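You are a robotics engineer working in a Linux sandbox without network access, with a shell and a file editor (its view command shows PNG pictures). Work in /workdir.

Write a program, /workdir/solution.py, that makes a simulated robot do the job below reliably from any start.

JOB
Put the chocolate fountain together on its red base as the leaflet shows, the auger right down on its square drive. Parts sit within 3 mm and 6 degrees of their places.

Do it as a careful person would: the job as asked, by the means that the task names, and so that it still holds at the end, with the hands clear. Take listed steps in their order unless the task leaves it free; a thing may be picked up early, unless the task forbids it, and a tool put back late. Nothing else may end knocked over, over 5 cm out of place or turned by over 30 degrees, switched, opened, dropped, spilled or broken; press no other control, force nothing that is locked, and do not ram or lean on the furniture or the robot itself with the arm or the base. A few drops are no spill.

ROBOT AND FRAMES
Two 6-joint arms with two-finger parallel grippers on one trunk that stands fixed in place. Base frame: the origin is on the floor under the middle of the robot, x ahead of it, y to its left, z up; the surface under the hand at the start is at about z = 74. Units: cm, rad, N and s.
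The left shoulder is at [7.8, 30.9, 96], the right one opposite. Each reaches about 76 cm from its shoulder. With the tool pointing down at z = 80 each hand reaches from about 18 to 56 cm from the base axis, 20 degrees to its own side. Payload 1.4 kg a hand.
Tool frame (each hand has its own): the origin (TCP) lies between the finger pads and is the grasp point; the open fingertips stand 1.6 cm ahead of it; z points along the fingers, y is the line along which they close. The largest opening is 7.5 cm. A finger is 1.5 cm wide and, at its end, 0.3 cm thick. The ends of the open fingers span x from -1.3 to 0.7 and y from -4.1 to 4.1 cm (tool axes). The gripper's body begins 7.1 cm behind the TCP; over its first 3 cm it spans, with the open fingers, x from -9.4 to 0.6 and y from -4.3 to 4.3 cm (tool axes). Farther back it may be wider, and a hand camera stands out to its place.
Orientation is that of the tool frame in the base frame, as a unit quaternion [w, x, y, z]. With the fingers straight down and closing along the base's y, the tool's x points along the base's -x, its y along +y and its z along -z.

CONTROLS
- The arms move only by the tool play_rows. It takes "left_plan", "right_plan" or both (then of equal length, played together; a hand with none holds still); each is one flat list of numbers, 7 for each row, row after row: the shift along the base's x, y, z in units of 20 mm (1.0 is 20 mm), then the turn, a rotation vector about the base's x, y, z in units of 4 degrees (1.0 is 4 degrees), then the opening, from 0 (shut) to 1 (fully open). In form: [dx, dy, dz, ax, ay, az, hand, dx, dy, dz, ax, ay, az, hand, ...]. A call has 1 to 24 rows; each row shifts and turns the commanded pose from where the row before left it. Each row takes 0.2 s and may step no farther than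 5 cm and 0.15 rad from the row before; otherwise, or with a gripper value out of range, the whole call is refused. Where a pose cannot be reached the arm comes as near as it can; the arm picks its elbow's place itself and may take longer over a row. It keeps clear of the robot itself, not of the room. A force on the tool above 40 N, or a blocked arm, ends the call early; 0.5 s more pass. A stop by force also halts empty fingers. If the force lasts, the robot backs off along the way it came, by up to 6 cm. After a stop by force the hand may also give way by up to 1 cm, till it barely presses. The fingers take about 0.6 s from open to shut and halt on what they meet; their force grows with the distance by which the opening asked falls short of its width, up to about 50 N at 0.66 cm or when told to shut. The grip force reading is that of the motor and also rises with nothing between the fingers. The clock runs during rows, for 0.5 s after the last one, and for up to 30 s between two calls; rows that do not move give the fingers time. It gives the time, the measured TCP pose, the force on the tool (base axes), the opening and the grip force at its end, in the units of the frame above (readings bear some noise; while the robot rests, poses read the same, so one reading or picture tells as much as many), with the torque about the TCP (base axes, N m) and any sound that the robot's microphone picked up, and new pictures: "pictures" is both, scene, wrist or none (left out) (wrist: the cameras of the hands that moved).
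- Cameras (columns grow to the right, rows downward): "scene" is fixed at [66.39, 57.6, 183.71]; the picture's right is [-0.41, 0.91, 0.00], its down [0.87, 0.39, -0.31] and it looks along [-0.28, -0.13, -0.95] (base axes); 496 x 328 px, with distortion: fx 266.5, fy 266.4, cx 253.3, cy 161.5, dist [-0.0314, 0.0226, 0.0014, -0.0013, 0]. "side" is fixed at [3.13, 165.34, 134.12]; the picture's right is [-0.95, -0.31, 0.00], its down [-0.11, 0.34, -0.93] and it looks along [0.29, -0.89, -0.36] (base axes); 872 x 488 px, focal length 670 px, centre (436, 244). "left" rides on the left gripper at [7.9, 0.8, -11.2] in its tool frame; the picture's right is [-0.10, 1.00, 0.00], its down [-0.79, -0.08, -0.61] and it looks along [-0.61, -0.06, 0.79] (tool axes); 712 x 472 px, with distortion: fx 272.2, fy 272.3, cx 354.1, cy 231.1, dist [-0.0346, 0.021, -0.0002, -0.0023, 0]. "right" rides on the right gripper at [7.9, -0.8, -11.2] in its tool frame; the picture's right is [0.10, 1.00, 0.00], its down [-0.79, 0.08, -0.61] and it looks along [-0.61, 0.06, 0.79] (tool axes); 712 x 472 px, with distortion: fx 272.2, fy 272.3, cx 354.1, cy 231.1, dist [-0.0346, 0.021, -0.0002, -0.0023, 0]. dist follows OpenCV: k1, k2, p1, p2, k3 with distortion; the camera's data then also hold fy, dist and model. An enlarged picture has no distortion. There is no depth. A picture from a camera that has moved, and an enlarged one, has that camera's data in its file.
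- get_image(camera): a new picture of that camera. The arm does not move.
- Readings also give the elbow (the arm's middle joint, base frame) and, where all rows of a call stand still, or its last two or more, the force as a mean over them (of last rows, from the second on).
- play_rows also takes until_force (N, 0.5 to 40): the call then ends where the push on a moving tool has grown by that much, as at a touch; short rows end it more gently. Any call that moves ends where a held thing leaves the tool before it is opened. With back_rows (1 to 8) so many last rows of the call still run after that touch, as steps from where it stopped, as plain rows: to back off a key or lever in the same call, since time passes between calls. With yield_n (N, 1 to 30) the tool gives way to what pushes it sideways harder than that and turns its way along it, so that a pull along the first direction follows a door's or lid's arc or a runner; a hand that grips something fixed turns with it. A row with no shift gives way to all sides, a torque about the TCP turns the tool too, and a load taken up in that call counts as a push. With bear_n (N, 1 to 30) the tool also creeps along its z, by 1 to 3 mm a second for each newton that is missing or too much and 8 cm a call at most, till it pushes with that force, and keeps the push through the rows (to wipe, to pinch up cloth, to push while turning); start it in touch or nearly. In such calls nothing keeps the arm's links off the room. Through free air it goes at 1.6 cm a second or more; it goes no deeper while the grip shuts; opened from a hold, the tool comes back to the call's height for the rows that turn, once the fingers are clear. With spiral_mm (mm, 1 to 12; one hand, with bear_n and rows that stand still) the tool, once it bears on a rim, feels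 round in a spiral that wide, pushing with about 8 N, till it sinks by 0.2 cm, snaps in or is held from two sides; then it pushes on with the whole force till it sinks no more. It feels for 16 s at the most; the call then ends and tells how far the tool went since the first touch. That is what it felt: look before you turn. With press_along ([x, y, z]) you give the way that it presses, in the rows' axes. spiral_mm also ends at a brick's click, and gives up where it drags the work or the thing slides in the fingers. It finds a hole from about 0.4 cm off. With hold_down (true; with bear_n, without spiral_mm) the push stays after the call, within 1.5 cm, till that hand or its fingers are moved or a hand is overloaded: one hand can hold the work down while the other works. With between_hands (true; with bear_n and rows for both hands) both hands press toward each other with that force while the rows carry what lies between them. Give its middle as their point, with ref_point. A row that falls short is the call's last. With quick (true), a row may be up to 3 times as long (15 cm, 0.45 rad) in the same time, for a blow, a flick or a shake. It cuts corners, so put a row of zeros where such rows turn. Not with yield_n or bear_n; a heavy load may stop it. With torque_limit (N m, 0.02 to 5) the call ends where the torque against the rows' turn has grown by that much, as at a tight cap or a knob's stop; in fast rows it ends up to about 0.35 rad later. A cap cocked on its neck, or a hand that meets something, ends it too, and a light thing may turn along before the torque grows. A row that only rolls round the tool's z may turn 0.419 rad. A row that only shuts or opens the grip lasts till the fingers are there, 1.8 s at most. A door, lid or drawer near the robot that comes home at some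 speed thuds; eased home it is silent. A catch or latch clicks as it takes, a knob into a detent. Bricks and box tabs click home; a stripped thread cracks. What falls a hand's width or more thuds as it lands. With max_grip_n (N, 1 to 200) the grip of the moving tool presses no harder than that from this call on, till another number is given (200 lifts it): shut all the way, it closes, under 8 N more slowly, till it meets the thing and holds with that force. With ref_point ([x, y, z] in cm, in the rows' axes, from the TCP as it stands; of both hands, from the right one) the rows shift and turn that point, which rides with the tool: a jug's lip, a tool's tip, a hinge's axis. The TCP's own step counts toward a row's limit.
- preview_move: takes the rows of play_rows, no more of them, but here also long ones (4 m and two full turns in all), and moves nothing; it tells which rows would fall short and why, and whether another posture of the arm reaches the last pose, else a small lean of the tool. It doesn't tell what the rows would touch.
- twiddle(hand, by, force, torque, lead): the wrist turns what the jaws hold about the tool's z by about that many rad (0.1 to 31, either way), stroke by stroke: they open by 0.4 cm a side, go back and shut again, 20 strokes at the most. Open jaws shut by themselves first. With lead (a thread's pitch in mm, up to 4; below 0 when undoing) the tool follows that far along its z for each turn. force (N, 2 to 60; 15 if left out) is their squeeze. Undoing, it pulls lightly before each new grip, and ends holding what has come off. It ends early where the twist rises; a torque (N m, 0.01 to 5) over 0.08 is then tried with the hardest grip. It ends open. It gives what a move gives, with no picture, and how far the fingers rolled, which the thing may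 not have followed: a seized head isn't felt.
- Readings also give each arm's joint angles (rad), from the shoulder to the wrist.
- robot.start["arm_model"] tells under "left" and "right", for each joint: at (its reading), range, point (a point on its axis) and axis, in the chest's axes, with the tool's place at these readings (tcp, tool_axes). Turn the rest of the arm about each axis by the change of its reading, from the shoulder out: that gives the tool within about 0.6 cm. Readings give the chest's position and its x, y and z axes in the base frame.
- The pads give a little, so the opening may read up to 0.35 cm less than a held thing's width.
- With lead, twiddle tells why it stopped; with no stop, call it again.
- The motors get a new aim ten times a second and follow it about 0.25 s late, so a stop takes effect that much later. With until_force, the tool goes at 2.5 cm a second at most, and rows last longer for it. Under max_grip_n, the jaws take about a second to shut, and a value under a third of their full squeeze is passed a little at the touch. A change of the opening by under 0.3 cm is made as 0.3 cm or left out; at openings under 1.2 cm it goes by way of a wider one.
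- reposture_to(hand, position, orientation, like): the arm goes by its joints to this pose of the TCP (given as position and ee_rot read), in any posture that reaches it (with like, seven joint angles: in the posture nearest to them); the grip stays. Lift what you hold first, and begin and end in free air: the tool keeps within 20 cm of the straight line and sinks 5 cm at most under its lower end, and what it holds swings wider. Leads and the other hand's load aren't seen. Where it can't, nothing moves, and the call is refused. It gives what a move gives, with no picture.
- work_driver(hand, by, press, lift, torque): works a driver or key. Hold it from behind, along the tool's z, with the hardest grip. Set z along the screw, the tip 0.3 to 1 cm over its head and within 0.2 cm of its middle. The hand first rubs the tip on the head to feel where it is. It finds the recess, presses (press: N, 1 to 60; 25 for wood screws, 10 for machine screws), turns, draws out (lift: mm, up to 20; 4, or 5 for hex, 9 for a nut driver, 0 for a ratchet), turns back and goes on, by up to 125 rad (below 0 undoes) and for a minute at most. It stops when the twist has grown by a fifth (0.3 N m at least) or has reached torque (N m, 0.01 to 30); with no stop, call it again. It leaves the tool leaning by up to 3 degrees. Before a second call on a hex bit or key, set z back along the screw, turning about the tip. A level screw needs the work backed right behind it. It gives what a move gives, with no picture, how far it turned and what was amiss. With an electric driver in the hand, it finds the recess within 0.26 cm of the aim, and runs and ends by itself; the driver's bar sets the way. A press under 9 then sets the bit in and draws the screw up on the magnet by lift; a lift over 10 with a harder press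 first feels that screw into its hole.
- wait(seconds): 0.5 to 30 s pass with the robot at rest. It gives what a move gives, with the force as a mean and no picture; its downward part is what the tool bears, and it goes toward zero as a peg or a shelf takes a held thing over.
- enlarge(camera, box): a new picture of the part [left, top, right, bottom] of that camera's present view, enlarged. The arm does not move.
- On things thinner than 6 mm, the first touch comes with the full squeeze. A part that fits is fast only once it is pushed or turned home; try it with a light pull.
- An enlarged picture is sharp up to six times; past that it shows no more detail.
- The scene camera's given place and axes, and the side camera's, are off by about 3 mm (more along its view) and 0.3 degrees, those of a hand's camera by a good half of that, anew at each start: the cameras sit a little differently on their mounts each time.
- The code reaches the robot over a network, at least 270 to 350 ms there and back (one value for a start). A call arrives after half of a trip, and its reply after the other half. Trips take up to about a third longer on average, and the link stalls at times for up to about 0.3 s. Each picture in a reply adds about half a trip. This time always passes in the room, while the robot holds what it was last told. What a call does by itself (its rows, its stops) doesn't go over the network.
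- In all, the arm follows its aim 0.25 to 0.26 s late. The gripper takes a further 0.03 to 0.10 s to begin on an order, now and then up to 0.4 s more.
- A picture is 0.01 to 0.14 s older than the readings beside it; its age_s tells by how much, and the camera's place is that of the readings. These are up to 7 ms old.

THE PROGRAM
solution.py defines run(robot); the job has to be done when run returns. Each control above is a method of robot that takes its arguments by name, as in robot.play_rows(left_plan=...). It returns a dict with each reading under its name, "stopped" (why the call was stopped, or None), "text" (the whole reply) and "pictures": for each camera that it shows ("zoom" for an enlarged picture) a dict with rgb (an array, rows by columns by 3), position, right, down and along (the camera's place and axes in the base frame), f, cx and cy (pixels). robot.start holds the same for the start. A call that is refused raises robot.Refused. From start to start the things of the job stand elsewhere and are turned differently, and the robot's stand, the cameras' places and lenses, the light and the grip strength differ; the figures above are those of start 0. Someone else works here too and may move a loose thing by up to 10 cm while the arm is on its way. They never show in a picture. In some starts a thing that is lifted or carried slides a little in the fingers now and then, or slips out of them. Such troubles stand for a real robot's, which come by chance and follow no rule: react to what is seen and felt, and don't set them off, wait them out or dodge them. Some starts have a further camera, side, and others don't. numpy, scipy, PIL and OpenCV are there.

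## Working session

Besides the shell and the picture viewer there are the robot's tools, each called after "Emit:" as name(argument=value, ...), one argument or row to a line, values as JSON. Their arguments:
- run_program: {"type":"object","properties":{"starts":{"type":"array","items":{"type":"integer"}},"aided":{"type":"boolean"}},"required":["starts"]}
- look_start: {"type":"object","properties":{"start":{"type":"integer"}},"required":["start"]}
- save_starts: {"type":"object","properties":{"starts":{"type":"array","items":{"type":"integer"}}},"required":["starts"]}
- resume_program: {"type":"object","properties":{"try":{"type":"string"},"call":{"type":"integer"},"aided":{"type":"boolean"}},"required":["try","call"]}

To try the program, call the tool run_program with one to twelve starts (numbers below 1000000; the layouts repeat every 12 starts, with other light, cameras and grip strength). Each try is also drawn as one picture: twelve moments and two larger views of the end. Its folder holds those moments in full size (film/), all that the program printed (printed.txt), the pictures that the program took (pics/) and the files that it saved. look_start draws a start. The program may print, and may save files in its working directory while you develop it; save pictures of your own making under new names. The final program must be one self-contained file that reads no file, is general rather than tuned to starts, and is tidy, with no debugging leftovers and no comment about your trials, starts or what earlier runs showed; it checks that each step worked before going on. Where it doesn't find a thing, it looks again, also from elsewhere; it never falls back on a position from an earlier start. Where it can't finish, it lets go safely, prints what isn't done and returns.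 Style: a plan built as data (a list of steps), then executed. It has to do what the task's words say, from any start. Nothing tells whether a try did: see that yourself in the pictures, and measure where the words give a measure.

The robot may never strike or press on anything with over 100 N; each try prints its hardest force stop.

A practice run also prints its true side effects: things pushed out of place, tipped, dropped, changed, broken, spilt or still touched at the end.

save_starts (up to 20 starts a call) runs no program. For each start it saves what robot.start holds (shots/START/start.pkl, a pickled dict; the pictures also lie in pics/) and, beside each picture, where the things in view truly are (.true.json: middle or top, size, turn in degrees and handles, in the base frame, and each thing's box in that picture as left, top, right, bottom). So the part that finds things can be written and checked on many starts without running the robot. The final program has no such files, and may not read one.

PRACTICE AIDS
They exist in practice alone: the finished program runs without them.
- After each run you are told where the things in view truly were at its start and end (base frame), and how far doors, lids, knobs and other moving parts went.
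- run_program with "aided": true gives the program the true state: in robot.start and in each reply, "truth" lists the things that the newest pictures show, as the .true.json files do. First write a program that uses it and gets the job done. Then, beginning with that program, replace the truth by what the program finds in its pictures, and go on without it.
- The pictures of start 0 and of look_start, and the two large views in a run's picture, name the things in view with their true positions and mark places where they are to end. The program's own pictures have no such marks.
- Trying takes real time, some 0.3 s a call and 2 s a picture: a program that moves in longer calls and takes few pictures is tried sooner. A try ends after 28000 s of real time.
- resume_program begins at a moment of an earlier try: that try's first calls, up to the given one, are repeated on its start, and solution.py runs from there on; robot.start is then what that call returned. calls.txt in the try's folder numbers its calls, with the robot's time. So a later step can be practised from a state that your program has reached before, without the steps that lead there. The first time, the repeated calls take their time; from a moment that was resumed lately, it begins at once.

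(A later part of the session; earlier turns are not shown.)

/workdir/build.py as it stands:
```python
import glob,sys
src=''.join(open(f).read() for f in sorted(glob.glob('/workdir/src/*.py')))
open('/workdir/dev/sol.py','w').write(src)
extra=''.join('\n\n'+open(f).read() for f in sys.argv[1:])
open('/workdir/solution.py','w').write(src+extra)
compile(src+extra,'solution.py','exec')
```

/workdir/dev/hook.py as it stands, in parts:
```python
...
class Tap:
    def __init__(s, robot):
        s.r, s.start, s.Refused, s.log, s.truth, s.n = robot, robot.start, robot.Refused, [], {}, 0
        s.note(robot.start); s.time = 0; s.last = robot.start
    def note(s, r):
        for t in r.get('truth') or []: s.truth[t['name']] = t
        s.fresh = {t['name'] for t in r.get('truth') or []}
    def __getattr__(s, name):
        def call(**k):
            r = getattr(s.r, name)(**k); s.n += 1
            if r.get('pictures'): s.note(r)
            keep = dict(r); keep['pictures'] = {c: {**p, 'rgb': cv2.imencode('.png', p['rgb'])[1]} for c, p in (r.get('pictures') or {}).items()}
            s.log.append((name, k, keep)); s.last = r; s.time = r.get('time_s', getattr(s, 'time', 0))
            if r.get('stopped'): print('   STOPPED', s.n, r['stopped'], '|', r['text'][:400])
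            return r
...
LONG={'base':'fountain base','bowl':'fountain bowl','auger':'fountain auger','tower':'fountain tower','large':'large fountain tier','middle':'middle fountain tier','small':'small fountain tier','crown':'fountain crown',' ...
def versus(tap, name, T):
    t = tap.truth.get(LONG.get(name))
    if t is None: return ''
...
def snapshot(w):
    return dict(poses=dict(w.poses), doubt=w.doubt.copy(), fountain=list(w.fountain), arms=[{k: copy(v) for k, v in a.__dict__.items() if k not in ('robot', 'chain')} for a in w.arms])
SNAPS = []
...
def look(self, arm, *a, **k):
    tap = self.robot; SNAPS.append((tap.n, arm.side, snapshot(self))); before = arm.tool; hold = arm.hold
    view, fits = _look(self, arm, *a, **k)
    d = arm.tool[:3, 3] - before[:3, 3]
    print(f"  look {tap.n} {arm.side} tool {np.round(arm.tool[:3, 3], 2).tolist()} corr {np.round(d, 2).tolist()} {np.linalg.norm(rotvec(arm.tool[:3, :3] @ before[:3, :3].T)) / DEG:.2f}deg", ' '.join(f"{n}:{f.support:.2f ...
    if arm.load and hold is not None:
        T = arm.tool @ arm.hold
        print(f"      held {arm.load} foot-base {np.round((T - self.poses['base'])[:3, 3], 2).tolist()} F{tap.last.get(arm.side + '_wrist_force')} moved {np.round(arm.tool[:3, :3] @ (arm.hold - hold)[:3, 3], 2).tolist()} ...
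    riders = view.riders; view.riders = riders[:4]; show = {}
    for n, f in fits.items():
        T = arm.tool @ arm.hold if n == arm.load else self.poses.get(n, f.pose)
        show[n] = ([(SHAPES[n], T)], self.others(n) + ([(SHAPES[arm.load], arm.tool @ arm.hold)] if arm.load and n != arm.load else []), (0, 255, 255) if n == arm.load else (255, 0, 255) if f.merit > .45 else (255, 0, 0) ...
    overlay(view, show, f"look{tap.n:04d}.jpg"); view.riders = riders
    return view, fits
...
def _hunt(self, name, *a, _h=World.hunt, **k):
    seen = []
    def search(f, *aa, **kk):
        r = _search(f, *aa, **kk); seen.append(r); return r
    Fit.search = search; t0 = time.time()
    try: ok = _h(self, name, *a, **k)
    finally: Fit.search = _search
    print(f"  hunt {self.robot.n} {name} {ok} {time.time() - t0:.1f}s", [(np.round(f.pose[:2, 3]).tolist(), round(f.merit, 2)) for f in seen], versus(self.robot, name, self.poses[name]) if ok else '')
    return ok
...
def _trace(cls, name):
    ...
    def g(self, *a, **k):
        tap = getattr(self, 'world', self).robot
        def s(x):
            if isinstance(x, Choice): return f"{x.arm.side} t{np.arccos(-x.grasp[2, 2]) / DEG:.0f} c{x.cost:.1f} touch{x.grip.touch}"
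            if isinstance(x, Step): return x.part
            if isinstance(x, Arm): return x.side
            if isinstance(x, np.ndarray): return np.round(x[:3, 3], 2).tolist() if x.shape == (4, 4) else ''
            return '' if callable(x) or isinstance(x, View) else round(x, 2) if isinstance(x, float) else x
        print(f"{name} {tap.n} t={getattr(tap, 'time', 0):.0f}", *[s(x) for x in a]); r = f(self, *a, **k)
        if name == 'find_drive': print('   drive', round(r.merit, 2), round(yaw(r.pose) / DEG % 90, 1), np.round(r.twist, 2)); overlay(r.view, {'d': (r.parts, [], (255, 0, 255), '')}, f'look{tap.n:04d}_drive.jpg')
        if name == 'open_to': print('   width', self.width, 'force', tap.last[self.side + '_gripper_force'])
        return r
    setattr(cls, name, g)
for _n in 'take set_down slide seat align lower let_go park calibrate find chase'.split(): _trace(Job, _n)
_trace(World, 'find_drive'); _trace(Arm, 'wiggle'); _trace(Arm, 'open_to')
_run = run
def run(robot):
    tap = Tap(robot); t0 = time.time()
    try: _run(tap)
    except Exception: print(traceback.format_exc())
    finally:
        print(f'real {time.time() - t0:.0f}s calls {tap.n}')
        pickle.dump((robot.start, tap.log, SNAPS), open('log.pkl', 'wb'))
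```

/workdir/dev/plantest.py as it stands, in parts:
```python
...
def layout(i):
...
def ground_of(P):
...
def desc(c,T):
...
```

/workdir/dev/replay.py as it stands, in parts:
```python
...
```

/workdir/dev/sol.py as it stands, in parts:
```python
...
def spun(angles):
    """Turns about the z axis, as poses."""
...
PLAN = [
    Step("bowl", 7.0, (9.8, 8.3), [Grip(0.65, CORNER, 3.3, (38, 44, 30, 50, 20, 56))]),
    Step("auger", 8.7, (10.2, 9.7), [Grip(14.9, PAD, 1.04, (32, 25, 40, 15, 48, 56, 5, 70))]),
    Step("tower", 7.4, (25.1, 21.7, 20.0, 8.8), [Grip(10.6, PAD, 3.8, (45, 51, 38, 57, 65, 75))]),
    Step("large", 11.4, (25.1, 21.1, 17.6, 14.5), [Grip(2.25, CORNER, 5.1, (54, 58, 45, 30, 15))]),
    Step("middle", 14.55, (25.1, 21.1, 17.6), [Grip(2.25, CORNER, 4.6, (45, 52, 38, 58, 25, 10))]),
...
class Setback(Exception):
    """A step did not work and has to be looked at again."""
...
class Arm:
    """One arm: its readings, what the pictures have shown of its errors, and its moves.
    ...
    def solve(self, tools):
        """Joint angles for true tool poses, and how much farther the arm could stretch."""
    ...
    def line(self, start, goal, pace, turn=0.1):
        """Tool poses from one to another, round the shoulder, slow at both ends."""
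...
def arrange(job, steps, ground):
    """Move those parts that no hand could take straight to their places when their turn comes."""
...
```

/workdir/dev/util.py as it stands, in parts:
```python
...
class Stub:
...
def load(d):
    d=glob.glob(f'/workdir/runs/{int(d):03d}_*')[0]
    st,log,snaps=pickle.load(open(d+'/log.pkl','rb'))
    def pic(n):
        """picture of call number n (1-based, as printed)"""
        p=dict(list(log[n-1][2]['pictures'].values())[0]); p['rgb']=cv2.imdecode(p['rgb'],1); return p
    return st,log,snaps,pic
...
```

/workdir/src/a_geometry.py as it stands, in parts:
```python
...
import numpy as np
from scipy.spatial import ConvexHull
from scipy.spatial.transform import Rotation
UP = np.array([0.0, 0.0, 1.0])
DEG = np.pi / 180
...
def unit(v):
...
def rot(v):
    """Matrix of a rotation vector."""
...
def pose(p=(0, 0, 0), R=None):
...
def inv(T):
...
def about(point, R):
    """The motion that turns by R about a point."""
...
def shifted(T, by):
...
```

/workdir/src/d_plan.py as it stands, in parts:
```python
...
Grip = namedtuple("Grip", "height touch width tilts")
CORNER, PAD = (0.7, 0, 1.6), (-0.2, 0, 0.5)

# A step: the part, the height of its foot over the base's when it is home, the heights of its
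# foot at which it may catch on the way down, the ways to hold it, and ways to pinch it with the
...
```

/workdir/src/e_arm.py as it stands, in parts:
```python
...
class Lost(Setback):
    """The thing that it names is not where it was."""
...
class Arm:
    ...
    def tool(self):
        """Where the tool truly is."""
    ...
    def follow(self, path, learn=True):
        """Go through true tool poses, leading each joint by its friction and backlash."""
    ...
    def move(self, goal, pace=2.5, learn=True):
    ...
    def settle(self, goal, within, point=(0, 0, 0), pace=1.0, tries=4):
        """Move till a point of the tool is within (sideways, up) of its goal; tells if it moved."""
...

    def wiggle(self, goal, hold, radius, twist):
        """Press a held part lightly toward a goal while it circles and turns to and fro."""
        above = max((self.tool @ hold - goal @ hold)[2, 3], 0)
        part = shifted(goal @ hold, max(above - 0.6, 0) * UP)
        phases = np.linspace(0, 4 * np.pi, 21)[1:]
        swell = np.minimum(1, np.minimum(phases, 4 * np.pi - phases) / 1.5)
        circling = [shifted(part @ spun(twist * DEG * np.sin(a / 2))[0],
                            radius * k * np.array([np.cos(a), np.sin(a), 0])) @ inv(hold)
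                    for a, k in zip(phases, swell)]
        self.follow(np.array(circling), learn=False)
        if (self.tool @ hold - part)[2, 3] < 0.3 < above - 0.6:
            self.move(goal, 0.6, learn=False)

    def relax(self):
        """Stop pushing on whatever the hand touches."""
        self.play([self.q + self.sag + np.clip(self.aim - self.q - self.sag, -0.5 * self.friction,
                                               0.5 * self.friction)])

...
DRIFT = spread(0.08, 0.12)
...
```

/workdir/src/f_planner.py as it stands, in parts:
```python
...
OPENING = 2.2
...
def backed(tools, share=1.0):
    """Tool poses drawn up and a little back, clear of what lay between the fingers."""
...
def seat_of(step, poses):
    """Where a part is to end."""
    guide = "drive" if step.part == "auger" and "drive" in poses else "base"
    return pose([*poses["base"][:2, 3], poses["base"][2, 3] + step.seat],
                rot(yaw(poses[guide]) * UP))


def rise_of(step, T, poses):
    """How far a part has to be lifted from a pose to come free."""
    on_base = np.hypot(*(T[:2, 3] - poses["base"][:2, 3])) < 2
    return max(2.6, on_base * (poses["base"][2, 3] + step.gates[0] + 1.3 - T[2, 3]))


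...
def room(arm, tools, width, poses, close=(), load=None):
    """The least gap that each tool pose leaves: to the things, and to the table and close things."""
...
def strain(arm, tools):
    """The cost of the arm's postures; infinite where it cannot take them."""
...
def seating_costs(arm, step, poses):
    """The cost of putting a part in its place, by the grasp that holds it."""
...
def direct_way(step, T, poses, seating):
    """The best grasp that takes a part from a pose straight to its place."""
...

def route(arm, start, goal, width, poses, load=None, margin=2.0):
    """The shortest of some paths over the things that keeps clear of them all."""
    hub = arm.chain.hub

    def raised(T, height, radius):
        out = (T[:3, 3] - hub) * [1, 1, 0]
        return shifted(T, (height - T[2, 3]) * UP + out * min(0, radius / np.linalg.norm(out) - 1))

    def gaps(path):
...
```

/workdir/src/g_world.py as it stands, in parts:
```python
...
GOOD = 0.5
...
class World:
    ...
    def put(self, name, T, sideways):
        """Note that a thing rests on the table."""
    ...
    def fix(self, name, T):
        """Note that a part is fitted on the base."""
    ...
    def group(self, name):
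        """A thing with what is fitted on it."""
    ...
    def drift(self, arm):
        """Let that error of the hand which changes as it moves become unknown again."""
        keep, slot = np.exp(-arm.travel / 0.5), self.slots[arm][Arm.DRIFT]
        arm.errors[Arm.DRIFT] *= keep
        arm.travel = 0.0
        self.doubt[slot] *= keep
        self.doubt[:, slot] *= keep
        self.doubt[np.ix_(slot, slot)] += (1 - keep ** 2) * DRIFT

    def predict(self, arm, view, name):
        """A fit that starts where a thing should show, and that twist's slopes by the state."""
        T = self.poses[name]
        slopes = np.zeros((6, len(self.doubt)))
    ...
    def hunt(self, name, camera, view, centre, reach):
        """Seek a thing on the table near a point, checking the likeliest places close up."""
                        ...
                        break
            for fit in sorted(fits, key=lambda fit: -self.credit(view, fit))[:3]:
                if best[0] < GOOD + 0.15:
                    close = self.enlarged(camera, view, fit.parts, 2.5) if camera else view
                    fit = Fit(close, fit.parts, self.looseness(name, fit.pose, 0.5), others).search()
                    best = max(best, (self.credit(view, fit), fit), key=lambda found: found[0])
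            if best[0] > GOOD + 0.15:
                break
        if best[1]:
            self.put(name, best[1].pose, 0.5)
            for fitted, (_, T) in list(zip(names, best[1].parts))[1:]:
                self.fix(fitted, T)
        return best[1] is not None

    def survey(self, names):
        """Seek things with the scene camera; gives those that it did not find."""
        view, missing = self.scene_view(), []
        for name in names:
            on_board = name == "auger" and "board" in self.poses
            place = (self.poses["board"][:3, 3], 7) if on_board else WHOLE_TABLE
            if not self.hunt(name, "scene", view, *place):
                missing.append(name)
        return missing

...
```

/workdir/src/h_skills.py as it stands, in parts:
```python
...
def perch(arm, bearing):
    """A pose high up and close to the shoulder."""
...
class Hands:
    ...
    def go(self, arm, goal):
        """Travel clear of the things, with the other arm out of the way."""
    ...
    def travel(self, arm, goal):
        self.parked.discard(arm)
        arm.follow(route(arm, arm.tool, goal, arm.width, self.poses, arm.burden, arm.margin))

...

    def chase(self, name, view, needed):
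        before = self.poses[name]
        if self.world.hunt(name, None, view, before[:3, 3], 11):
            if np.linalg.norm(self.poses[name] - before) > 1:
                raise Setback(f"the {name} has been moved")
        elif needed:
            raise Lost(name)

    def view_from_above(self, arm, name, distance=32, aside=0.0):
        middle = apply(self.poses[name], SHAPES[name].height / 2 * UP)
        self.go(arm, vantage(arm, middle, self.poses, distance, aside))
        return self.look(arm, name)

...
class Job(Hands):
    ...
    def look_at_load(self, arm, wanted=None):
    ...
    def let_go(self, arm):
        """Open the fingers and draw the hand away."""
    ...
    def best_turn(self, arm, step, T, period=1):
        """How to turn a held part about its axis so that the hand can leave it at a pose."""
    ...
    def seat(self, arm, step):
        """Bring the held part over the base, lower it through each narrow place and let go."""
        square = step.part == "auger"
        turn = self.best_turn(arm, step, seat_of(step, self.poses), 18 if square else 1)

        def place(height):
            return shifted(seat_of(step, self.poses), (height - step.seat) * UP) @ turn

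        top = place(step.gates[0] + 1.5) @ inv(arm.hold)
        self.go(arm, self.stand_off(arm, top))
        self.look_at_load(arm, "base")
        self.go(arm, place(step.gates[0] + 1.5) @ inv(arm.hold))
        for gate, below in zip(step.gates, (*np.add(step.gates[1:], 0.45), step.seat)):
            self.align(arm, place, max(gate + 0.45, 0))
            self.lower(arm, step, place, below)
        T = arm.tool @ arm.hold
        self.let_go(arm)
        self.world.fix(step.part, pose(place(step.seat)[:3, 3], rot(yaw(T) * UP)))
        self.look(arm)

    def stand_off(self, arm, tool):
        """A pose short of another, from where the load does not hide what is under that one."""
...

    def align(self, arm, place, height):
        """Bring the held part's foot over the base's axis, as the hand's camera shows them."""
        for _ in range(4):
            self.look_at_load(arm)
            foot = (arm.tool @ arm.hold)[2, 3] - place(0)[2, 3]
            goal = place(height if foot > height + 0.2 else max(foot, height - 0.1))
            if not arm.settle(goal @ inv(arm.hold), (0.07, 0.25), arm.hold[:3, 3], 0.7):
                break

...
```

View /workdir/pics/m.png

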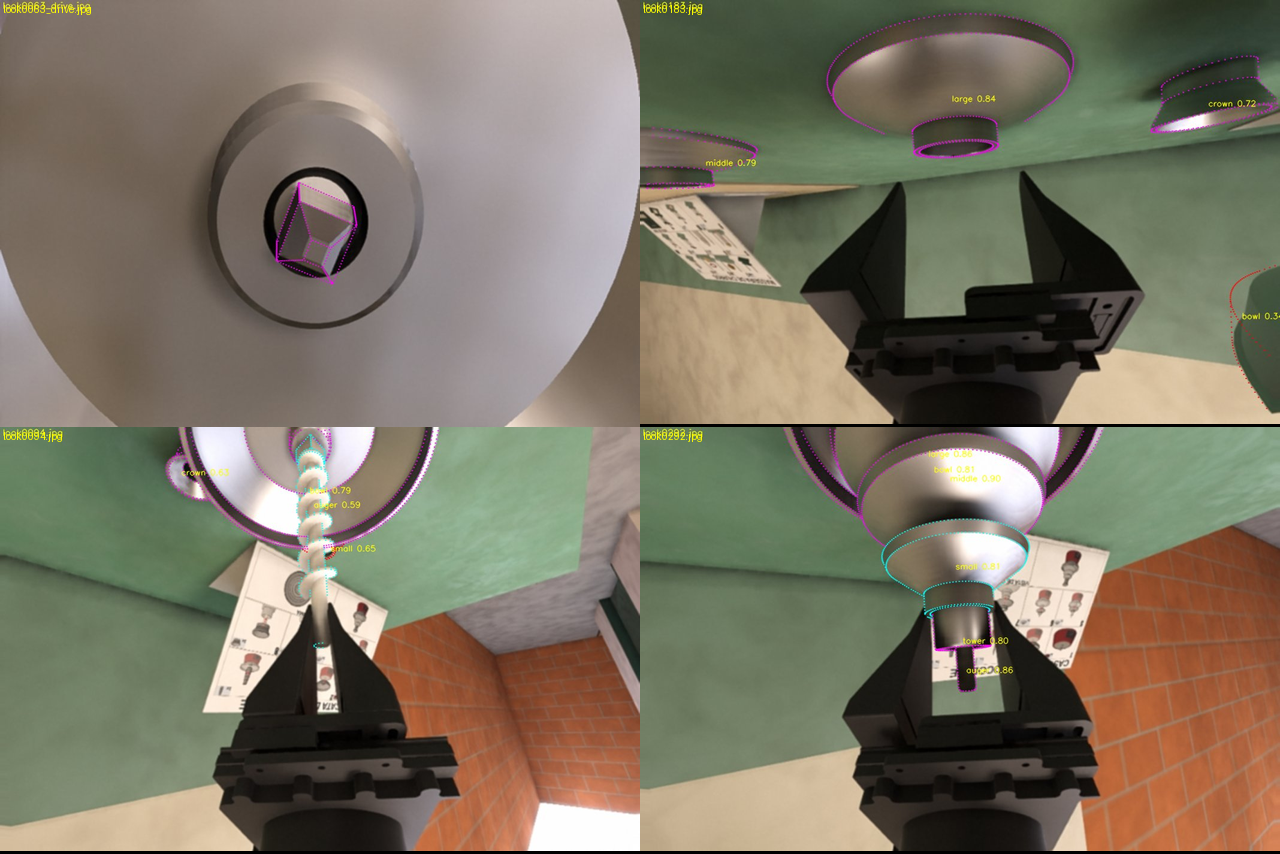

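```bash
cd /workdir && python3 - <<'EOF'
def sub(path, old, new, count=1):
    s=open(path).read(); assert old in s, (path, old); open(path,'w').write(s.replace(old,new,count))
p='src/f_planner.py'; s=open(p).read(); s=s[:s.index('def route(')]
s+='''def waypoints(arm, ends):
    """Poses that a way between two others might pass: above them, and scattered round them."""
    hub, chance, tools = arm.chain.hub, np.random.default_rng(0), []
    for T in ends:
        out = (T[:3, 3] - hub) * [1, 1, 0]
        for radius, height in product((99, 60, 50, 40), np.arange(T[2, 3] + 3, 122, 3)):
            inward = out * min(0, radius / np.linalg.norm(out) - 1)
            tools.append(shifted(T, (height - T[2, 3]) * UP + inward))
        for size in np.linspace(0.2, 1, 70):
            swivel, turn, tip, far, high = size * chance.uniform(-1, 1, 5)
            R = rot(0.8 * turn * UP) @ T[:3, :3] @ rot([0, 0.5 * tip, 0])
            point = T[:3, 3] + unit(out) * (12 * far - 4 * size) + (14 * size + 12 * high) * UP
            tools.append(about(hub, rot(0.5 * swivel * UP)) @ pose(point, R))
    return np.array(tools)


def route(arm, goal, poses):
    """A short path of tool poses that keeps the arm and its load clear of the things."""
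    ends = np.array([arm.tool, goal])

    def gaps(tools):
        wide, low = room(arm, tools, arm.width, poses, load=arm.burden)
        return np.minimum(wide, low + 0.5)

    def free(tools, margin):
        away = np.linalg.norm(tools[:, None, :3, 3] - ends[:, :3, 3], axis=2)
        need = np.minimum((at_ends - 0.3 + 0.06 * margin * away).min(1), margin)
        return (np.isfinite(strain(arm, tools)) | (away.min(1) < 2.5)) & (gaps(tools) >= need)

    at_ends, passes = gaps(ends), waypoints(arm, ends)
    for margin in arm.margin * np.array([1, 0.7, 0.45]):
        nodes = np.vstack([ends, passes[free(passes, margin)]])
        places = np.c_[nodes[:, :3, 3], 6 * nodes[:, :3, :3].reshape(-1, 9)]
        lengths, lines = np.linalg.norm(places[:, None] - places, axis=2) + 4, {}
        while len(lines) < 250:
            way, before = [1], dijkstra(lengths, indices=0, return_predecessors=True)[1]
            while way[0] > 0:
                way.insert(0, before[way[0]])
            if way[0] < 0:
                break
            legs = list(zip(way, way[1:]))
            for a, b in set(legs) - set(lines):
                lines[a, b] = arm.line(nodes[a], nodes[b], 2.2)
                if not free(lines[a, b], margin).all():
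                    lengths[a, b] = lengths[b, a] = 0
            if all(lengths[leg] for leg in legs):
                return np.vstack([lines[leg] for leg in legs])
    raise Setback(f"the {arm.side} arm finds no free way")
'''
open(p,'w').write(s)
sub('src/a_geometry.py','from scipy.spatial import ConvexHull','from scipy.sparse.csgraph import dijkstra\nfrom scipy.spatial import ConvexHull')
sub('src/h_skills.py','route(arm, arm.tool, goal, arm.width, self.poses, arm.burden, arm.margin)','route(arm, goal, self.poses)')
EOF
python3 build.py dev/hook.py && cat > dev/routetest.py <<'EOF'
from plantest import *
def setq(a,T): a.q=a.solve(T[None])[0][0]
def timed(a,G,P,tag,out):
    t=time.time()
    try:
        path=route(a,G,P); g=room(a,path,a.width,P,load=a.burden)[0].min(); r=f"{len(path)}/{g:.1f}"
    except Setback: r='FAIL'
    t=time.time()-t; out.append(f"{tag}:{r}"+(f"({t:.1f}s)" if t>.5 else '')); setq(a,G)
for i in map(int,sys.argv[1:]):
    s,P=layout(i); arms=[Arm(Stub(s),x) for x in('left','right')]; ground=ground_of(P); out=[]
    for a in arms: setq(a,perch(a,np.sign(a.chain.hub[1])*95*DEG)); a.margin=2
    class J:
        poses=P
        def take(self,step,c):
            a=c.arm
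            for b in arms:
                if b is not a: timed(b,perch(b,np.sign(b.chain.hub[1])*95*DEG),P,'p',out)
            a.width=min(7.5,c.grip.width+OPENING); timed(a,backed(P[step.part]@c.grasp),P,'\n   '+step.part+' '+desc(c,P[step.part]),out)
            setq(a,shifted(P[step.part]@c.grasp,2.6*UP)); a.width=c.grip.width; a.load,a.hold,a.grip=step.part,inv(c.grasp),c.grip; del P[step.part]
        def set_down(self,a,step,spot):
            spot=spot@Job.best_turn(self,a,step,spot); timed(a,shifted(spot,2.6*UP)@inv(a.hold),P,'down',out); self.off(a,step,spot)
        def off(self,a,step,T): P[step.part]=T; setq(a,backed(T@inv(a.hold))); a.load=None; a.width=min(7.5,a.grip.width+OPENING)
        def slide(self,step,c,spot): self.take(step,c); self.off(c.arm,step,spot)
    J.arms=arms; j=J()
    for k,step in enumerate(PLAN):
        arrange(j,PLAN[k:],ground)
        c=direct_way(step,P[step.part],P,{a:seating_costs(a,step,P) for a in arms}); a=c.arm
        j.take(step,c); T=seat_of(step,P); T=T@Job.best_turn(j,a,step,T); top=shifted(T,(step.gates[0]-step.seat+1.5)*UP)@inv(a.hold)
        timed(a,Job.stand_off(j,a,top),P,'off',out); timed(a,top,P,'top',out); j.off(a,step,T)
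    print(i,' '.join(out),flush=True)
EOF
sed -i '/^def ground_of/,+1d' dev/plantest.py; cd dev; time python3 routetest.py 1 8 3
```

```text
1 p:1/4.7 
   bowl l t38 h-0 c1.5:24/3.4 off:26/1.8 top:14/1.8 p:1/4.7 
   auger l t32 h-3 c0.4:20/2.6 off:21/1.1 top:8/2.4 p:1/4.7 
   tower l t45 h33 c1.9:17/1.3 off:20/1.8 top:8/1.7 p:1/4.7 
   large l t54 h-22 c1.1:23/1.9 off:26/2.3 top:8/3.1 p:1/4.7 
   middle l t45 h12 c0.8:32/1.6 off:29/2.6 top:8/2.8 p:1/4.7 
   small l t45 h-26 c0.9:23/1.6 off:30/2.3(0.6s) top:8/2.4 p:1/4.7 
   crown l t48 h85 c2.9:27/2.4 off:29/2.0 top:8/1.7
8 p:1/4.7 
   bowl l t38 h5 c1.6:51/4.1 off:24/2.5 top:8/2.5 p:1/4.7 
   crown l t60 h-1 c4.7:23/3.0 p:1/4.7 
   auger l t32 h-4 c0.5:35/2.6 off:19/1.3 top:8/2.6 p:48/3.4 
   tower r t57 h-99 c2.1:30/3.9 off:32/3.6 top:8/1.7 p:1/4.7 
   large r t54 h4 c0.8:23/2.1 off:20/2.4 top:8/3.0 p:65/2.0 
   middle l t45 h-13 c0.8:72/2.0 off:28/2.1 top:8/2.8 p:48/1.7 
   small r t60 h-4 c2.1:74/3.6 off:27/2.4 top:8/2.4 p:65/3.2 
   crown l t48 h0 c1.2:62/4.7 off:28/3.5 top:8/1.7
3 p:1/4.7 
   crown l t60 h-22 c5.3:70/2.9 p:1/4.7 
   crown l t54 h-23 c3.0:5/3.4 down:23/1.5 p:1/4.7 
   bowl l t38 h1 c1.7:10/3.0 off:24/1.8 top:13/1.8 p:1/4.7 
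   auger l t32 h3 c0.9:18/2.5 off:19/1.2 top:8/2.6 p:1/4.7 
   tower l t51 h0 c1.0:12/1.2 off:20/2.0 top:8/1.7 p:53/1.2 
   large r t54 h-3 c1.0:40/4.7 off:18/3.0 top:8/3.1 p:1/4.7 
   middle r t52 h-40 c1.8:33/1.8 off:27/4.7 top:8/2.8 p:1/4.7 
   small r t52 h0 c1.2:22/1.6 off:24/2.4 top:8/2.4 p:64/3.2 
   crown l t42 h2 c0.4:44/3.8 off:22/2.1 top:8/1.7
real	0m12.094s
user	0m12.311s
sys	0m0.112s
```

```bash
cd /workdir && python3 - <<'EOF'
def sub(path, old, new, count=1):
    s=open(path).read(); assert old in s, (path, old); open(path,'w').write(s.replace(old,new,count))
def between(path, a, b, new):
    s=open(path).read(); i=s.index(a); j=s.index(b,i) if b else len(s); open(path,'w').write(s[:i]+new+s[j:])
between('src/d_plan.py','# A step:',None,'''# A step: the part, what it goes on, the height of its foot over the base's when it is home and
# at the narrow places on the way down (with the leeway there), the ways to hold it, and ways to
# pinch it with the very fingertips that will do for sliding it nearer.
Step = namedtuple("Step", "part onto seat gates grips pinches", defaults=[()])

PLAN = [
    Step("bowl", "base", 7.0, [(10.2, 0.2), (8.6, 0.09)],
         [Grip(0.65, CORNER, 3.3, (38, 44, 30, 50, 20, 56))]),
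    Step("auger", "bowl", 8.8, [(9.9, 0.09)],
         [Grip(14.9, PAD, 1.04, (32, 25, 40, 15, 48, 56, 5, 70))]),
    Step("tower", "bowl", 7.4, [(25.2, 0.25), (8.8, 0.1)],
         [Grip(10.6, PAD, 3.8, (45, 51, 38, 57, 65, 75))]),
    Step("large", "tower", 11.3, [(25.2, 0.25), (14.5, 0.08)],
         [Grip(2.25, CORNER, 5.1, (54, 58, 45, 30, 15))]),
    Step("middle", "tower", 14.45, [(25.2, 0.2), (17.55, 0.08)],
         [Grip(2.25, CORNER, 4.6, (45, 52, 38, 58, 25, 10))]),
    Step("small", "tower", 17.5, [(25.2, 0.3), (21.1, 0.08)],
         [Grip(2.25, CORNER, 4.1, (45, 52, 38, 56, 60, 25, 10))]),
    Step("crown", "tower", 21.7, [(25.2, 0.3), (22.8, 0.08)],
         [Grip(2.7, PAD, 5.4, (42, 48, 34, 54, 22, 10))],
         [Grip(2.7, (0.2 - 0.5 * short, 0, 1.3 + 0.87 * short), 5.4, (56, 60))
          for short in (0, 0.6, 1.2, 1.6, 2.0)]),
]
''')
p='src/f_planner.py'
sub(p,'''    return pose([*poses["base"][:2, 3], poses["base"][2, 3] + step.seat],''','''    return pose([*poses[step.onto][:2, 3], poses["base"][2, 3] + step.seat],''')
sub(p,'step.gates[0] + 1.3','step.gates[0][0] + 1.3')
sub(p,'unit(out) * (12 * far - 4 * size)','unit(out) * 7 * (far - size)')
p='src/g_world.py'
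sub(p,'''        if best[1]:
            self.put(name, best[1].pose, 0.5)
            for fitted, (_, T) in list(zip(names, best[1].parts))[1:]:
                self.fix(fitted, T)
        return best[1] is not None
''','''        return best[1]

    def adopt(self, name, fit):
        """Take on the pose of a thing that was found, and of what is fitted on it."""
        self.put(name, fit.pose, 0.5)
        for fitted, (_, T) in list(zip(self.group(name), fit.parts))[1:]:
            self.fix(fitted, T)
''')
sub(p,'''            if not self.hunt(name, "scene", view, *place):
                missing.append(name)''','''            fit = self.hunt(name, "scene", view, *place)
            if fit:
                self.adopt(name, fit)
            else:
                missing.append(name)''')
sub(p,'''        self.doubt[np.ix_(slot, slot)] += (1 - keep ** 2) * DRIFT
''','''        self.doubt[np.ix_(slot, slot)] += (1 - keep ** 2) * DRIFT
        for name, axis in product(self.poses, (0, 1)):
            slot = [self.slots[each][axis] for each in self.group(name)]
            self.doubt[np.ix_(slot, slot)] += 0.015 ** 2
''')
sub(p,'''"""Let that error of the hand which changes as it moves become unknown again."""''','''"""Allow for the hand's error changing as it moves, and for things being nudged."""''')
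p='src/h_skills.py'
between(p,'    def chase(','    def view_from_above','''    def chase(self, name, view, needed):
        before = self.poses[name]
        fit = self.world.hunt(name, None, view, before[:3, 3], 11)
        if fit and (needed or fit.merit > GOOD + 0.15 and np.linalg.norm(fit.pose - before) > 1.5):
            self.world.adopt(name, fit)
            raise Setback(f"the {name} has been moved")
        if needed:
            raise Lost(name)

''')
between(p,'        top = place(step.gates[0]','        T = arm.tool @ arm.hold\n        self.let_go(arm)\n        self.world.fix','''        above = step.gates[0][0] + 1.5
        self.go(arm, self.stand_off(arm, place(above) @ inv(arm.hold)))
        self.look_at_load(arm, "base")
        self.go(arm, place(above) @ inv(arm.hold))
        for k, (gate, leeway) in enumerate(step.gates):
            if k:
                self.lower(arm, step, place, gate + 0.55)
            self.align(arm, place, gate + 0.55, leeway)
            self.lower(arm, step, place, gate - 0.6, watch=leeway < 0.15)
        self.lower(arm, step, place, step.seat - 0.15, watch=True)
''')
between(p,'    def align(',None,'''    def align(self, arm, place, height, leeway):
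        """Bring the held part's foot over the axis, as the hand's camera shows them."""
        for _ in range(3):
            self.look_at_load(arm)
            start = arm.tool[:3, 3]
            arm.settle(place(height) @ inv(arm.hold), (leeway, 0.3), arm.hold[:3, 3], 0.7, 5)
            if np.linalg.norm(arm.tool[:3, 3] - start) < 0.2 + 5 * leeway:
                break

    def lower(self, arm, step, place, height, watch=False):
        """Lower the held part to a height by short strokes, working it round where it catches."""
        def foot():
            return (arm.tool @ arm.hold - place(0))[2, 3]

        aim, catches = foot(), 0
        while catches <= 4:
            caught = foot() > aim + 0.35
            if caught:
                catches += 1
                twist = 6 * catches * (step.part == "auger")
                arm.wiggle(place(max(aim, foot() - 0.7)), 0.06 + 0.07 * catches, twist)
            elif aim > height:
                aim = max(height, aim - 1.3)
                arm.move(place(aim) @ inv(arm.hold), 0.7, learn=False)
            else:
                return
            if caught or foot() > aim + 0.35 or watch and aim == height:
                self.look_at_load(arm)
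        raise Setback(f"the {step.part} does not go down")
''')
between('src/e_arm.py','    def wiggle(','    def relax','''    def wiggle(self, goal, radius, twist):
        """Press the held part lightly toward a pose while it circles and turns to and fro."""
        phases = np.linspace(0, 4 * np.pi, 21)[1:]
        swell = np.minimum(1, np.minimum(phases, 4 * np.pi - phases) / 1.5)
        circling = [shifted(goal @ spun(twist * DEG * np.sin(a / 2))[0],
                            radius * k * np.array([np.cos(a), np.sin(a), 0]))
                    for a, k in zip(phases, swell)]
        self.follow(np.array(circling) @ inv(self.hold), learn=False)

''')
h='dev/hook.py'
sub(h,"if k not in ('robot', 'chain')","if k not in ('robot', 'chain', 'grip')")
sub(h,"versus(self.robot, name, self.poses[name]) if ok else '')","versus(self.robot, name, ok.pose) if ok else '')")
sub(h,"{name} {ok} ","{name} {bool(ok)} ")
sub(h,"r = getattr(s.r, name)(**k); s.n += 1","t0 = time.time(); r = getattr(s.r, name)(**k); s.n += 1; s.spent[name] = s.spent.get(name, 0) + time.time() - t0")
sub(h,"s.note(robot.start); s.time = 0","s.note(robot.start); s.spent = {}; s.time = 0")
sub(h,"calls {tap.n}')","calls {tap.n} cpu {time.process_time():.0f}', {k: round(v) for k, v in tap.spent.items()})")
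sub(h," F{tap.last.get(arm.side + '_wrist_force')}","")
sub(h,"versus(tap, arm.load, T) if LONG[arm.load] in tap.fresh else '', '| base', versus(tap, 'base', self.poses['base']))","versus(tap, arm.load, T) if LONG[arm.load] in tap.fresh else '', '|', versus(tap, self.fountain[-1], self.poses[self.fountain[-1]]).split(' tilt')[0])")
sub(h,"{np.round((T - self.poses['base'])[:3, 3], 2).tolist()}","{np.round((T - seat_of(next(s for s in PLAN if s.part == arm.load), self.poses))[:3, 3], 2).tolist()}")
sub(h,"foot-base","off seat")
sub(h,"if name == 'open_to': print('   width', self.width, 'force', tap.last[self.side + '_gripper_force'])","")
sub(h,"; _trace(Arm, 'open_to')","")
sub(h,"let_go park calibrate find chase","let_go park find chase")
sub(h,"tool {np.round(arm.tool[:3, 3], 2).tolist()}","w{arm.width} {np.round(arm.tool[:3, 3], 1).tolist()}")
sub(h,"look {tap.n} {arm.side} ","look {tap.n} {arm.side[0]} ")
sub('dev/routetest.py','step.gates[0]-','step.gates[0][0]-')
EOF
python3 build.py dev/hook.py && python3 dev/replay.py runs/013_start1 | tail -3; (cd dev; python3 routetest.py 0 2 4 5 6 7 9 10 11 | grep -c FAIL)
```

```text
  hunt 17 crown True 0.3s [([53.0, 42.0], np.float64(0.84))] err[-0.89, 0.3, 0.04] tilt 0.1/0
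END of replay at 18 get_image
real 7s calls 18 cpu 8 {'play_rows': 0, 'get_image': 0, 'enlarge': 0}
0
```

Emit:
run_program(
  starts=[8,0],
  aided=true,
)

```text
start 8: the program ran to its end; ended at 64 s after 25 calls; force stops 0; side effects: none; picture: runs/015_start8/film.png
truly, at the start (base frame, cm): fountain base middle [46.9, 8.8, 79.1], turned -134.0 degrees; fountain bowl middle [65.7, 29.3, 76.1], turned 164.0 degrees; fountain auger middle [27.2, -6.2, 83.2], turned -164.0 degrees; fountain tower middle [33.1, -24.3, 76.2], turned 177.0 degrees; large fountain tier middle [54.5, -17.1, 75.6], turned 119.0 degrees; middle fountain tier middle [24.2, -22.1, 75.6], turned 136.0 degrees; small fountain tier middle [68.8, 2.8, 75.6], turned -6.0 degrees; fountain crown middle [79.8, 19.3, 75.3], turned -39.0 degrees; peg board middle [32.0, -4.9, 75.1], turned -164.0 degrees
truly, at the end (base frame, cm): fountain base middle [46.9, 8.8, 79.1], turned -134.0 degrees; fountain bowl middle [65.7, 29.3, 76.1], turned 164.0 degrees; fountain auger middle [27.2, -6.2, 83.2], turned -164.0 degrees; fountain tower middle [33.1, -24.3, 76.2], turned 177.0 degrees; large fountain tier middle [54.5, -17.1, 75.6], turned 119.0 degrees; middle fountain tier middle [24.2, -22.1, 75.6], turned 136.0 degrees; small fountain tier middle [68.8, 2.8, 75.6], turned -6.0 degrees; fountain crown middle [79.8, 19.3, 75.3], turned -39.0 degrees
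find 0 t=0 ['base', 'bowl', 'large', 'middle', 'small', 'board', 'auger', 'tower', 'crown']
park 0 t=0 left 95
park 2 t=9 right 95
  hunt 6 base True 1.6s [([47.0, 9.0], np.float64(0.74))] err[-0.25, 0.46, -0.02] tilt 0.1/0
  hunt 9 bowl True 4.4s [([65.0, 30.0], np.float64(0.56)), ([63.0, 27.0], np.float64(0.21)), ([81.0, -48.0], np.float64(0.38))] err[-0.35, 0.22, -0.06] tilt 0.1/0
  hunt 10 large True 1.6s [([54.0, -17.0], np.float64(0.67))] err[-0.39, 0.59, -0.01] tilt 0.1/0
  hunt 11 middle True 1.8s [([24.0, -21.0], np.float64(0.7))] err[-0.22, 0.74, -0.01] tilt 0.1/0
  hunt 12 small True 1.7s [([68.0, 3.0], np.float64(0.75))] err[-0.45, 0.41, -0.01] tilt 0.0/0
  hunt 13 board True 12.9s [([83.0, -42.0], np.float64(0.83))] err[51.23, -37.01, 0.05] tilt 0.0/0 yaw -151
  hunt 13 auger False 0.0s [] 
  hunt 18 tower True 22.7s [([77.0, 20.0], np.float64(0.33)), ([33.0, -16.0], np.float64(0.2)), ([20.0, 6.0], np.float64(0.34)), ([36.0, -30.0], np.float64(0.39)), ([31.0, -16.0], np.float64(0.72))] err[-0.22, 0.74, 0.01] tilt 94.5/94
  hunt 19 crown True 1.6s [([79.0, 20.0], np.float64(0.74))] err[-0.54, 0.26, 0.04] tilt 0.1/0
park 19 t=18 left 135
park 20 t=49 right 135
  hunt 22 auger False 0.0s [] 
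park 22 t=52 left 60
park 23 t=58 right 60
  hunt 25 auger False 0.0s [] 
Traceback (most recent call last):
  File "solution.py", line 1748, in run
    try: _run(tap)
         ~~~~^^^^^
  File "solution.py", line 1637, in run
    job.find(list(RESTS))
    ~~~~~~~~^^^^^^^^^^^^^
  File "solution.py", line 1738, in g
    print(f"{name} {tap.n} t={getattr(tap, 'time', 0):.0f}", *[s(x) for x in a]); r = f(self, *a, **k)
                                                                                      ~^^^^^^^^^^^^^^^
  File "solution.py", line 1442, in find
    raise Setback("cannot find: " + ", ".join(names))
<run_path>.Setback: cannot find: auger

real 86s calls 25 cpu 19 {'play_rows': 33, 'get_image': 4, 'enlarge': 30}

start 0: the program ran to its end; ended at 681 s after 374 calls; force stops 0; side effects: none; picture: runs/015_start0/film.png
truly, at the start (base frame, cm): fountain base middle [38.1, 51.8, 79.1], turned -83.0 degrees; fountain bowl middle [35.5, 72.9, 76.1], turned -176.0 degrees; fountain auger middle [27.3, 23.1, 83.2], turned -87.0 degrees; fountain tower middle [22.8, 52.8, 81.7], turned -172.0 degrees; large fountain tier middle [40.7, 34.6, 75.6], turned -90.0 degrees; middle fountain tier middle [48.8, 14.4, 75.6], turned -132.0 degrees; small fountain tier middle [58.2, 49.8, 75.6], turned -110.0 degrees; fountain crown middle [52.2, 83.7, 75.3], turned -61.0 degrees; peg board middle [27.0, 28.1, 75.1], turned -87.0 degrees
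truly, at the end (base frame, cm): fountain base middle [38.1, 51.8, 79.1], turned -83.0 degrees; fountain bowl middle [38.5, 51.9, 83.1], turned -168.0 degrees; fountain auger middle [38.4, 51.8, 91.0], turned -86.0 degrees; fountain tower middle [38.5, 51.9, 89.1], turned 108.0 degrees; large fountain tier middle [38.5, 51.9, 86.9], turned -116.0 degrees; middle fountain tier middle [38.5, 51.9, 90.1], turned -72.0 degrees; small fountain tier middle [38.5, 51.9, 93.1], turned -105.0 degrees; fountain crown middle [38.5, 51.9, 97.1], turned -80.0 degrees; press barrel middle [28.5, -66.0, 79.0], turned -90.0 degrees
34 t=613 crown left t48 c0.8 touch(-0.2, 0, 0.5)
  look 338 l w7.51 [49.4, 76.9, 83.3] corr [0.03, 0.08, -0.02] 0.01deg crown:0.72/269
  look 340 l w7.51 [49.9, 77.6, 79.5] corr [0.02, -0.03, -0.04] 0.04deg crown:0.66/301
  look 345 l w7.51 [50.0, 77.3, 76.6] corr [-0.02, 0.0, -0.1] 0.05deg crown:0.73/306
  look 350 l w7.51 [50.0, 77.6, 77.0] corr [-0.0, 0.01, 0.03] 0.02deg crown:0.67/309
  look 353 l w5.22 [50.0, 77.4, 79.1] corr [-0.0, -0.01, 0.02] 0.01deg crown:0.74/284
      held crown off seat [11.93, 25.03, -19.67] moved [-0.15, 0.08, -0.0] 0.7deg err[-0.27, 0.71, 0.1] tilt 0.7/1 | err[-0.37, 0.79, 0.03]
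seat 353 t=641 left crown
  look 356 l w5.2 [29.4, 46.6, 106.8] corr [-0.06, -0.08, 0.12] 0.07deg crown:0.71/279 small:0.86/192 bowl:0.78/96 middle:0.80/81 tower:0.65/61 large:0.86/32
      held crown off seat [-8.48, -5.8, 8.04] moved [0.03, 0.02, -0.02] 0.2deg err[-0.28, 0.89, 0.0] tilt 0.3/0 | err[-0.35, 0.82, 0.03]
align 357 t=655 left  25.75 0.3
  look 358 l w5.2 [37.8, 52.3, 103.2] corr [0.03, 0.05, -0.01] 0.03deg crown:0.72/278 small:0.87/182 tower:0.63/91 auger:0.82/29
      held crown off seat [-0.13, -0.05, 4.42] moved [-0.0, 0.01, 0.0] 0.1deg err[-0.31, 0.86, 0.08] tilt 1.2/1 | err[-0.35, 0.82, 0.04]
lower 359 t=657 left crown  24.6
lower 360 t=659 left crown  23.35
align 361 t=660 left  23.35 0.08
  look 362 l w5.2 [37.8, 52.2, 100.2] corr [0.02, -0.02, -0.02] 0.02deg crown:0.69/278 small:0.88/293 bowl:0.87/54 tower:0.71/40 middle:0.84/42
      held crown off seat [-0.02, -0.15, 1.48] moved [0.02, -0.0, 0.0] 0.1deg err[-0.33, 0.85, 0.05] tilt 0.6/1 | err[-0.35, 0.83, 0.03]
lower 363 t=663 left crown  22.2
  look 365 l w5.2 [37.9, 52.4, 99.2] corr [0.01, 0.01, 0.02] 0.02deg crown:0.67/268 small:0.85/328 bowl:0.81/66 middle:0.81/58 auger:0.00/0
      held crown off seat [0.03, 0.04, 0.5] moved [-0.03, -0.02, 0.02] 0.3deg err[-0.29, 0.82, 0.06] tilt 0.4/0 | err[-0.35, 0.83, 0.03]
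lower 365 t=665 left crown  21.55
  look 367 l w5.2 [38.0, 52.4, 98.8] corr [-0.01, -0.02, 0.03] 0.02deg crown:0.66/267 small:0.80/333 bowl:0.84/72 middle:0.77/67 auger:0.75/28
      held crown off seat [0.12, 0.07, 0.07] moved [-0.01, -0.0, 0.0] 0.1deg err[-0.4, 0.86, 0.04] tilt 0.4/0 | err[-0.35, 0.84, 0.04]
let_go 367 t=667 left
  look 371 l w7.51 [37.2, 51.8, 105.1] corr [-0.02, 0.03, -0.07] 0.02deg crown:0.75/251 small:0.85/108 auger:0.62/38
park 371 t=673 left
park 372 t=680 right
real 1197s calls 374 cpu 67 {'play_rows': 922, 'get_image': 190, 'enlarge': 21}
```

```bash
cd /workdir && grep -v "  look\|held\|^lower\|^align\|  hunt" runs/015_start0/printed.txt | cut -c1-200; grep -A14 "^take.*crown left t[56]" runs/015_start0/printed.txt | cut -c1-160 | head -24; cat > dev/an17.py <<'EOF'
from util import *
st,log,snaps,pic=load(sys.argv[1])
rows=sum(len(list(k.values())[0])//7 for n,k,r in log if n=='play_rows'); calls=sum(n=='play_rows' for n,k,r in log)
print(rows,calls,rows*.2)
t=0;L=[]
for i,(n,k,r) in enumerate(log):
    if 'time_s' in r:
        nr=len(list(k.values())[0])//7 if n=='play_rows' else 0
        L.append((n,nr,r['time_s']-t)); t=r['time_s']
for key,f in (('img',lambda n,nr:n=='get_image'),('1-2',lambda n,nr:0<nr<=2),('3-8',lambda n,nr:2<nr<=8),('long',lambda n,nr:nr>8)):
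    x=[(nr,d) for n,nr,d in L if f(n,nr)]; print(key,len(x),sum(a for a,b in x),round(sum(b for a,b in x)))
EOF
sed -i "s|    d=glob.glob(f'/workdir/runs/{int(d):03d}_\*')\[0\]|    d=glob.glob('/workdir/runs/%03d_start%s'%(int(str(d).split('/')[0]),(str(d).split('/')+['*'])[1]))[0]|" dev/util.py; python3 dev/an17.py 15/0; python3 mont.py pics/m.png 2 1 runs/015_start8/pics/*[1-9]_scene.png runs/015_start8/pics/014_zoom.png | head
```

```text
find 0 t=0 ['base', 'bowl', 'large', 'middle', 'small', 'board', 'auger', 'tower', 'crown']
park 0 t=0 left 95
park 2 t=7 right 95
slide 15 t=18 crown left t60 c2.6 touch(0.2, 0, 1.3) [50.63, 77.59, 74.0]
take 15 t=18 crown left t60 c2.6 touch(0.2, 0, 1.3)
let_go 36 t=68 left
take 40 t=73 bowl left t38 c1.5 touch(0.7, 0, 1.6)
seat 50 t=89 left bowl
left_position: [34.75, 65.2, 90.29]
left_ee_rot: [0.282, -0.583, 0.729, 0.223]
left_wrist_force: [0.4, -0.8, -0.4]
left_moment: [0.0, 0.02, -0.01]
left_width: 0.0
left_gripper_force: 36.5
left_joint angles: [-0.796, 0.333, 0.0, 1.866, 0.286, 1.927, 0.429]
left_elbow: [13.42, 37.59, 120.91]
right_position: [3.46, -59.5, 111.16]
right_ee_rot: [0.209, 0.7, 0.645, -0.223]
right_wrist_forc
seat 51 t=94 left bowl
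LOST bowl
find 53 t=100 ['bowl']
park 53 t=100 left 95
park 54 t=105 right 95
take 57 t=106 bowl left t38 c1.6 touch(0.7, 0, 1.6)
seat 68 t=127 left bowl
let_go 85 t=158 left
find_drive 91 t=168 left 
   drive 0.47 7.1 [ 0.14  0.09 -0.14  0.    0.    0.12]
take 92 t=168 auger left t32 c0.6 touch(-0.2, 0, 0.5)
seat 105 t=191 left auger
let_go 122 t=216 left
take 126 t=223 tower left t45 c1.3 touch(-0.2, 0, 0.5)
seat 136 t=241 left tower
let_go 163 t=287 left
take 167 t=294 large left t54 c1.7 touch(0.7, 0, 1.6)
seat 183 t=319 left large
let_go 205 t=357 left
take 209 t=364 middle left t45 c0.8 touch(0.7, 0, 1.6)
seat 223 t=388 left middle
wiggle 243 t=422 [38.06, 52.7, 90.96] 0.13 0
wiggle 245 t=428 [38.09, 52.72, 90.96] 0.2 0
wiggle 247 t=434 [38.07, 52.74, 90.96] 0.27 0
wiggle 249 t=441 [38.09, 52.76, 90.96] 0.34 0
wiggle 251 t=447 [38.09, 52.74, 90.96] 0.41 0
SETBACK the middle does not go down
seat 253 t=453 left middle
wiggle 267 t=480 [38.13, 52.77, 90.97] 0.13 0
wiggle 269 t=486 [38.14, 52.79, 90.97] 0.2 0
wiggle 271 t=492 [38.15, 52.79, 90.97] 0.27 0
wiggle 273 t=499 [38.14, 52.81, 90.97] 0.34 0
wiggle 275 t=505 [38.12, 52.81, 90.97] 0.41 0
SETBACK the middle does not go down
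seat 277 t=511 left middle
let_go 299 t=549 left
take 303 t=555 small left t45 c0.8 touch(0.7, 0, 1.6)
seat 313 t=575 left small
let_go 330 t=607 left
take 334 t=613 crown left t48 c0.8 touch(-0.2, 0, 0.5)
seat 353 t=641 left crown
let_go 367 t=667 left
park 371 t=673 left
park 372 t=680 right
real 1197s calls 374 cpu 67 {'play_rows': 922, 'get_image': 190, 'enlarge': 21}
take 15 t=18 crown left t60 c2.6 touch(0.2, 0, 1.3)
  look 18 l w7.51 [37.9, 74.6, 91.0] corr [-0.74, 0.49, -0.4] 0.54deg bowl:0.84/302 crown:0.66/133 small:0.94/25
  look 20 l w7.51 [45.6, 68.6, 91.8] corr [0.13, -0.17, 0.33] 0.25deg bowl:0.86/278 crown:0.68/132
  look 23 l w7.51 [51.3, 82.0, 83.6] corr [0.26, -0.2, -0.11] 0.28deg crown:0.71/264
  look 25 l w7.51 [51.3, 83.3, 79.9] corr [0.03, 0.09, -0.06] 0.15deg crown:0.69/287 bowl:0.60/146
  look 30 l w7.51 [51.4, 83.5, 77.7] corr [0.03, -0.07, 0.07] 0.16deg crown:0.74/153 bowl:0.46/71
  look 33 l w7.51 [51.4, 83.4, 77.5] corr [0.01, -0.01, -0.02] 0.05deg crown:0.79/154 bowl:0.45/76
  look 35 l w5.09 [51.3, 83.5, 77.3] corr [-0.0, 0.0, 0.0] 0.00deg crown:0.77/138 bowl:0.44/79
      held crown off seat [29.47, 31.24, -21.65] moved [-0.08, 0.23, 0.24] 0.7deg err[-0.45, 0.79, 0.01] tilt 1.0/0 | err[-0.48, 0.7, 0.0]
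let_go 36 t=68 left
  look 40 l w7.49 [49.4, 75.4, 82.8] corr [-0.13, -0.02, 0.1] 0.07deg bowl:0.69/337 crown:0.71/262
take 40 t=73 bowl left t38 c1.5 touch(0.7, 0, 1.6)
  look 43 l w5.49 [34.4, 72.2, 82.2] corr [0.0, -0.05, -0.03] 0.08deg bowl:0.75/526 crown:0.69/92
  look 45 l w5.49 [34.8, 72.9, 78.6] corr [0.03, -0.01, 0.01] 0.02deg bowl:0.73/571 crown:0.76/40
  look 47 l w5.49 [34.9, 73.0, 76.4] corr [-0.01, 0.02, -0.03] 0.01deg bowl:0.73/529
1603 255 320.6
img 0 0 0
1-2 94 121 156
3-8 104 579 247
long 57 903 278
```

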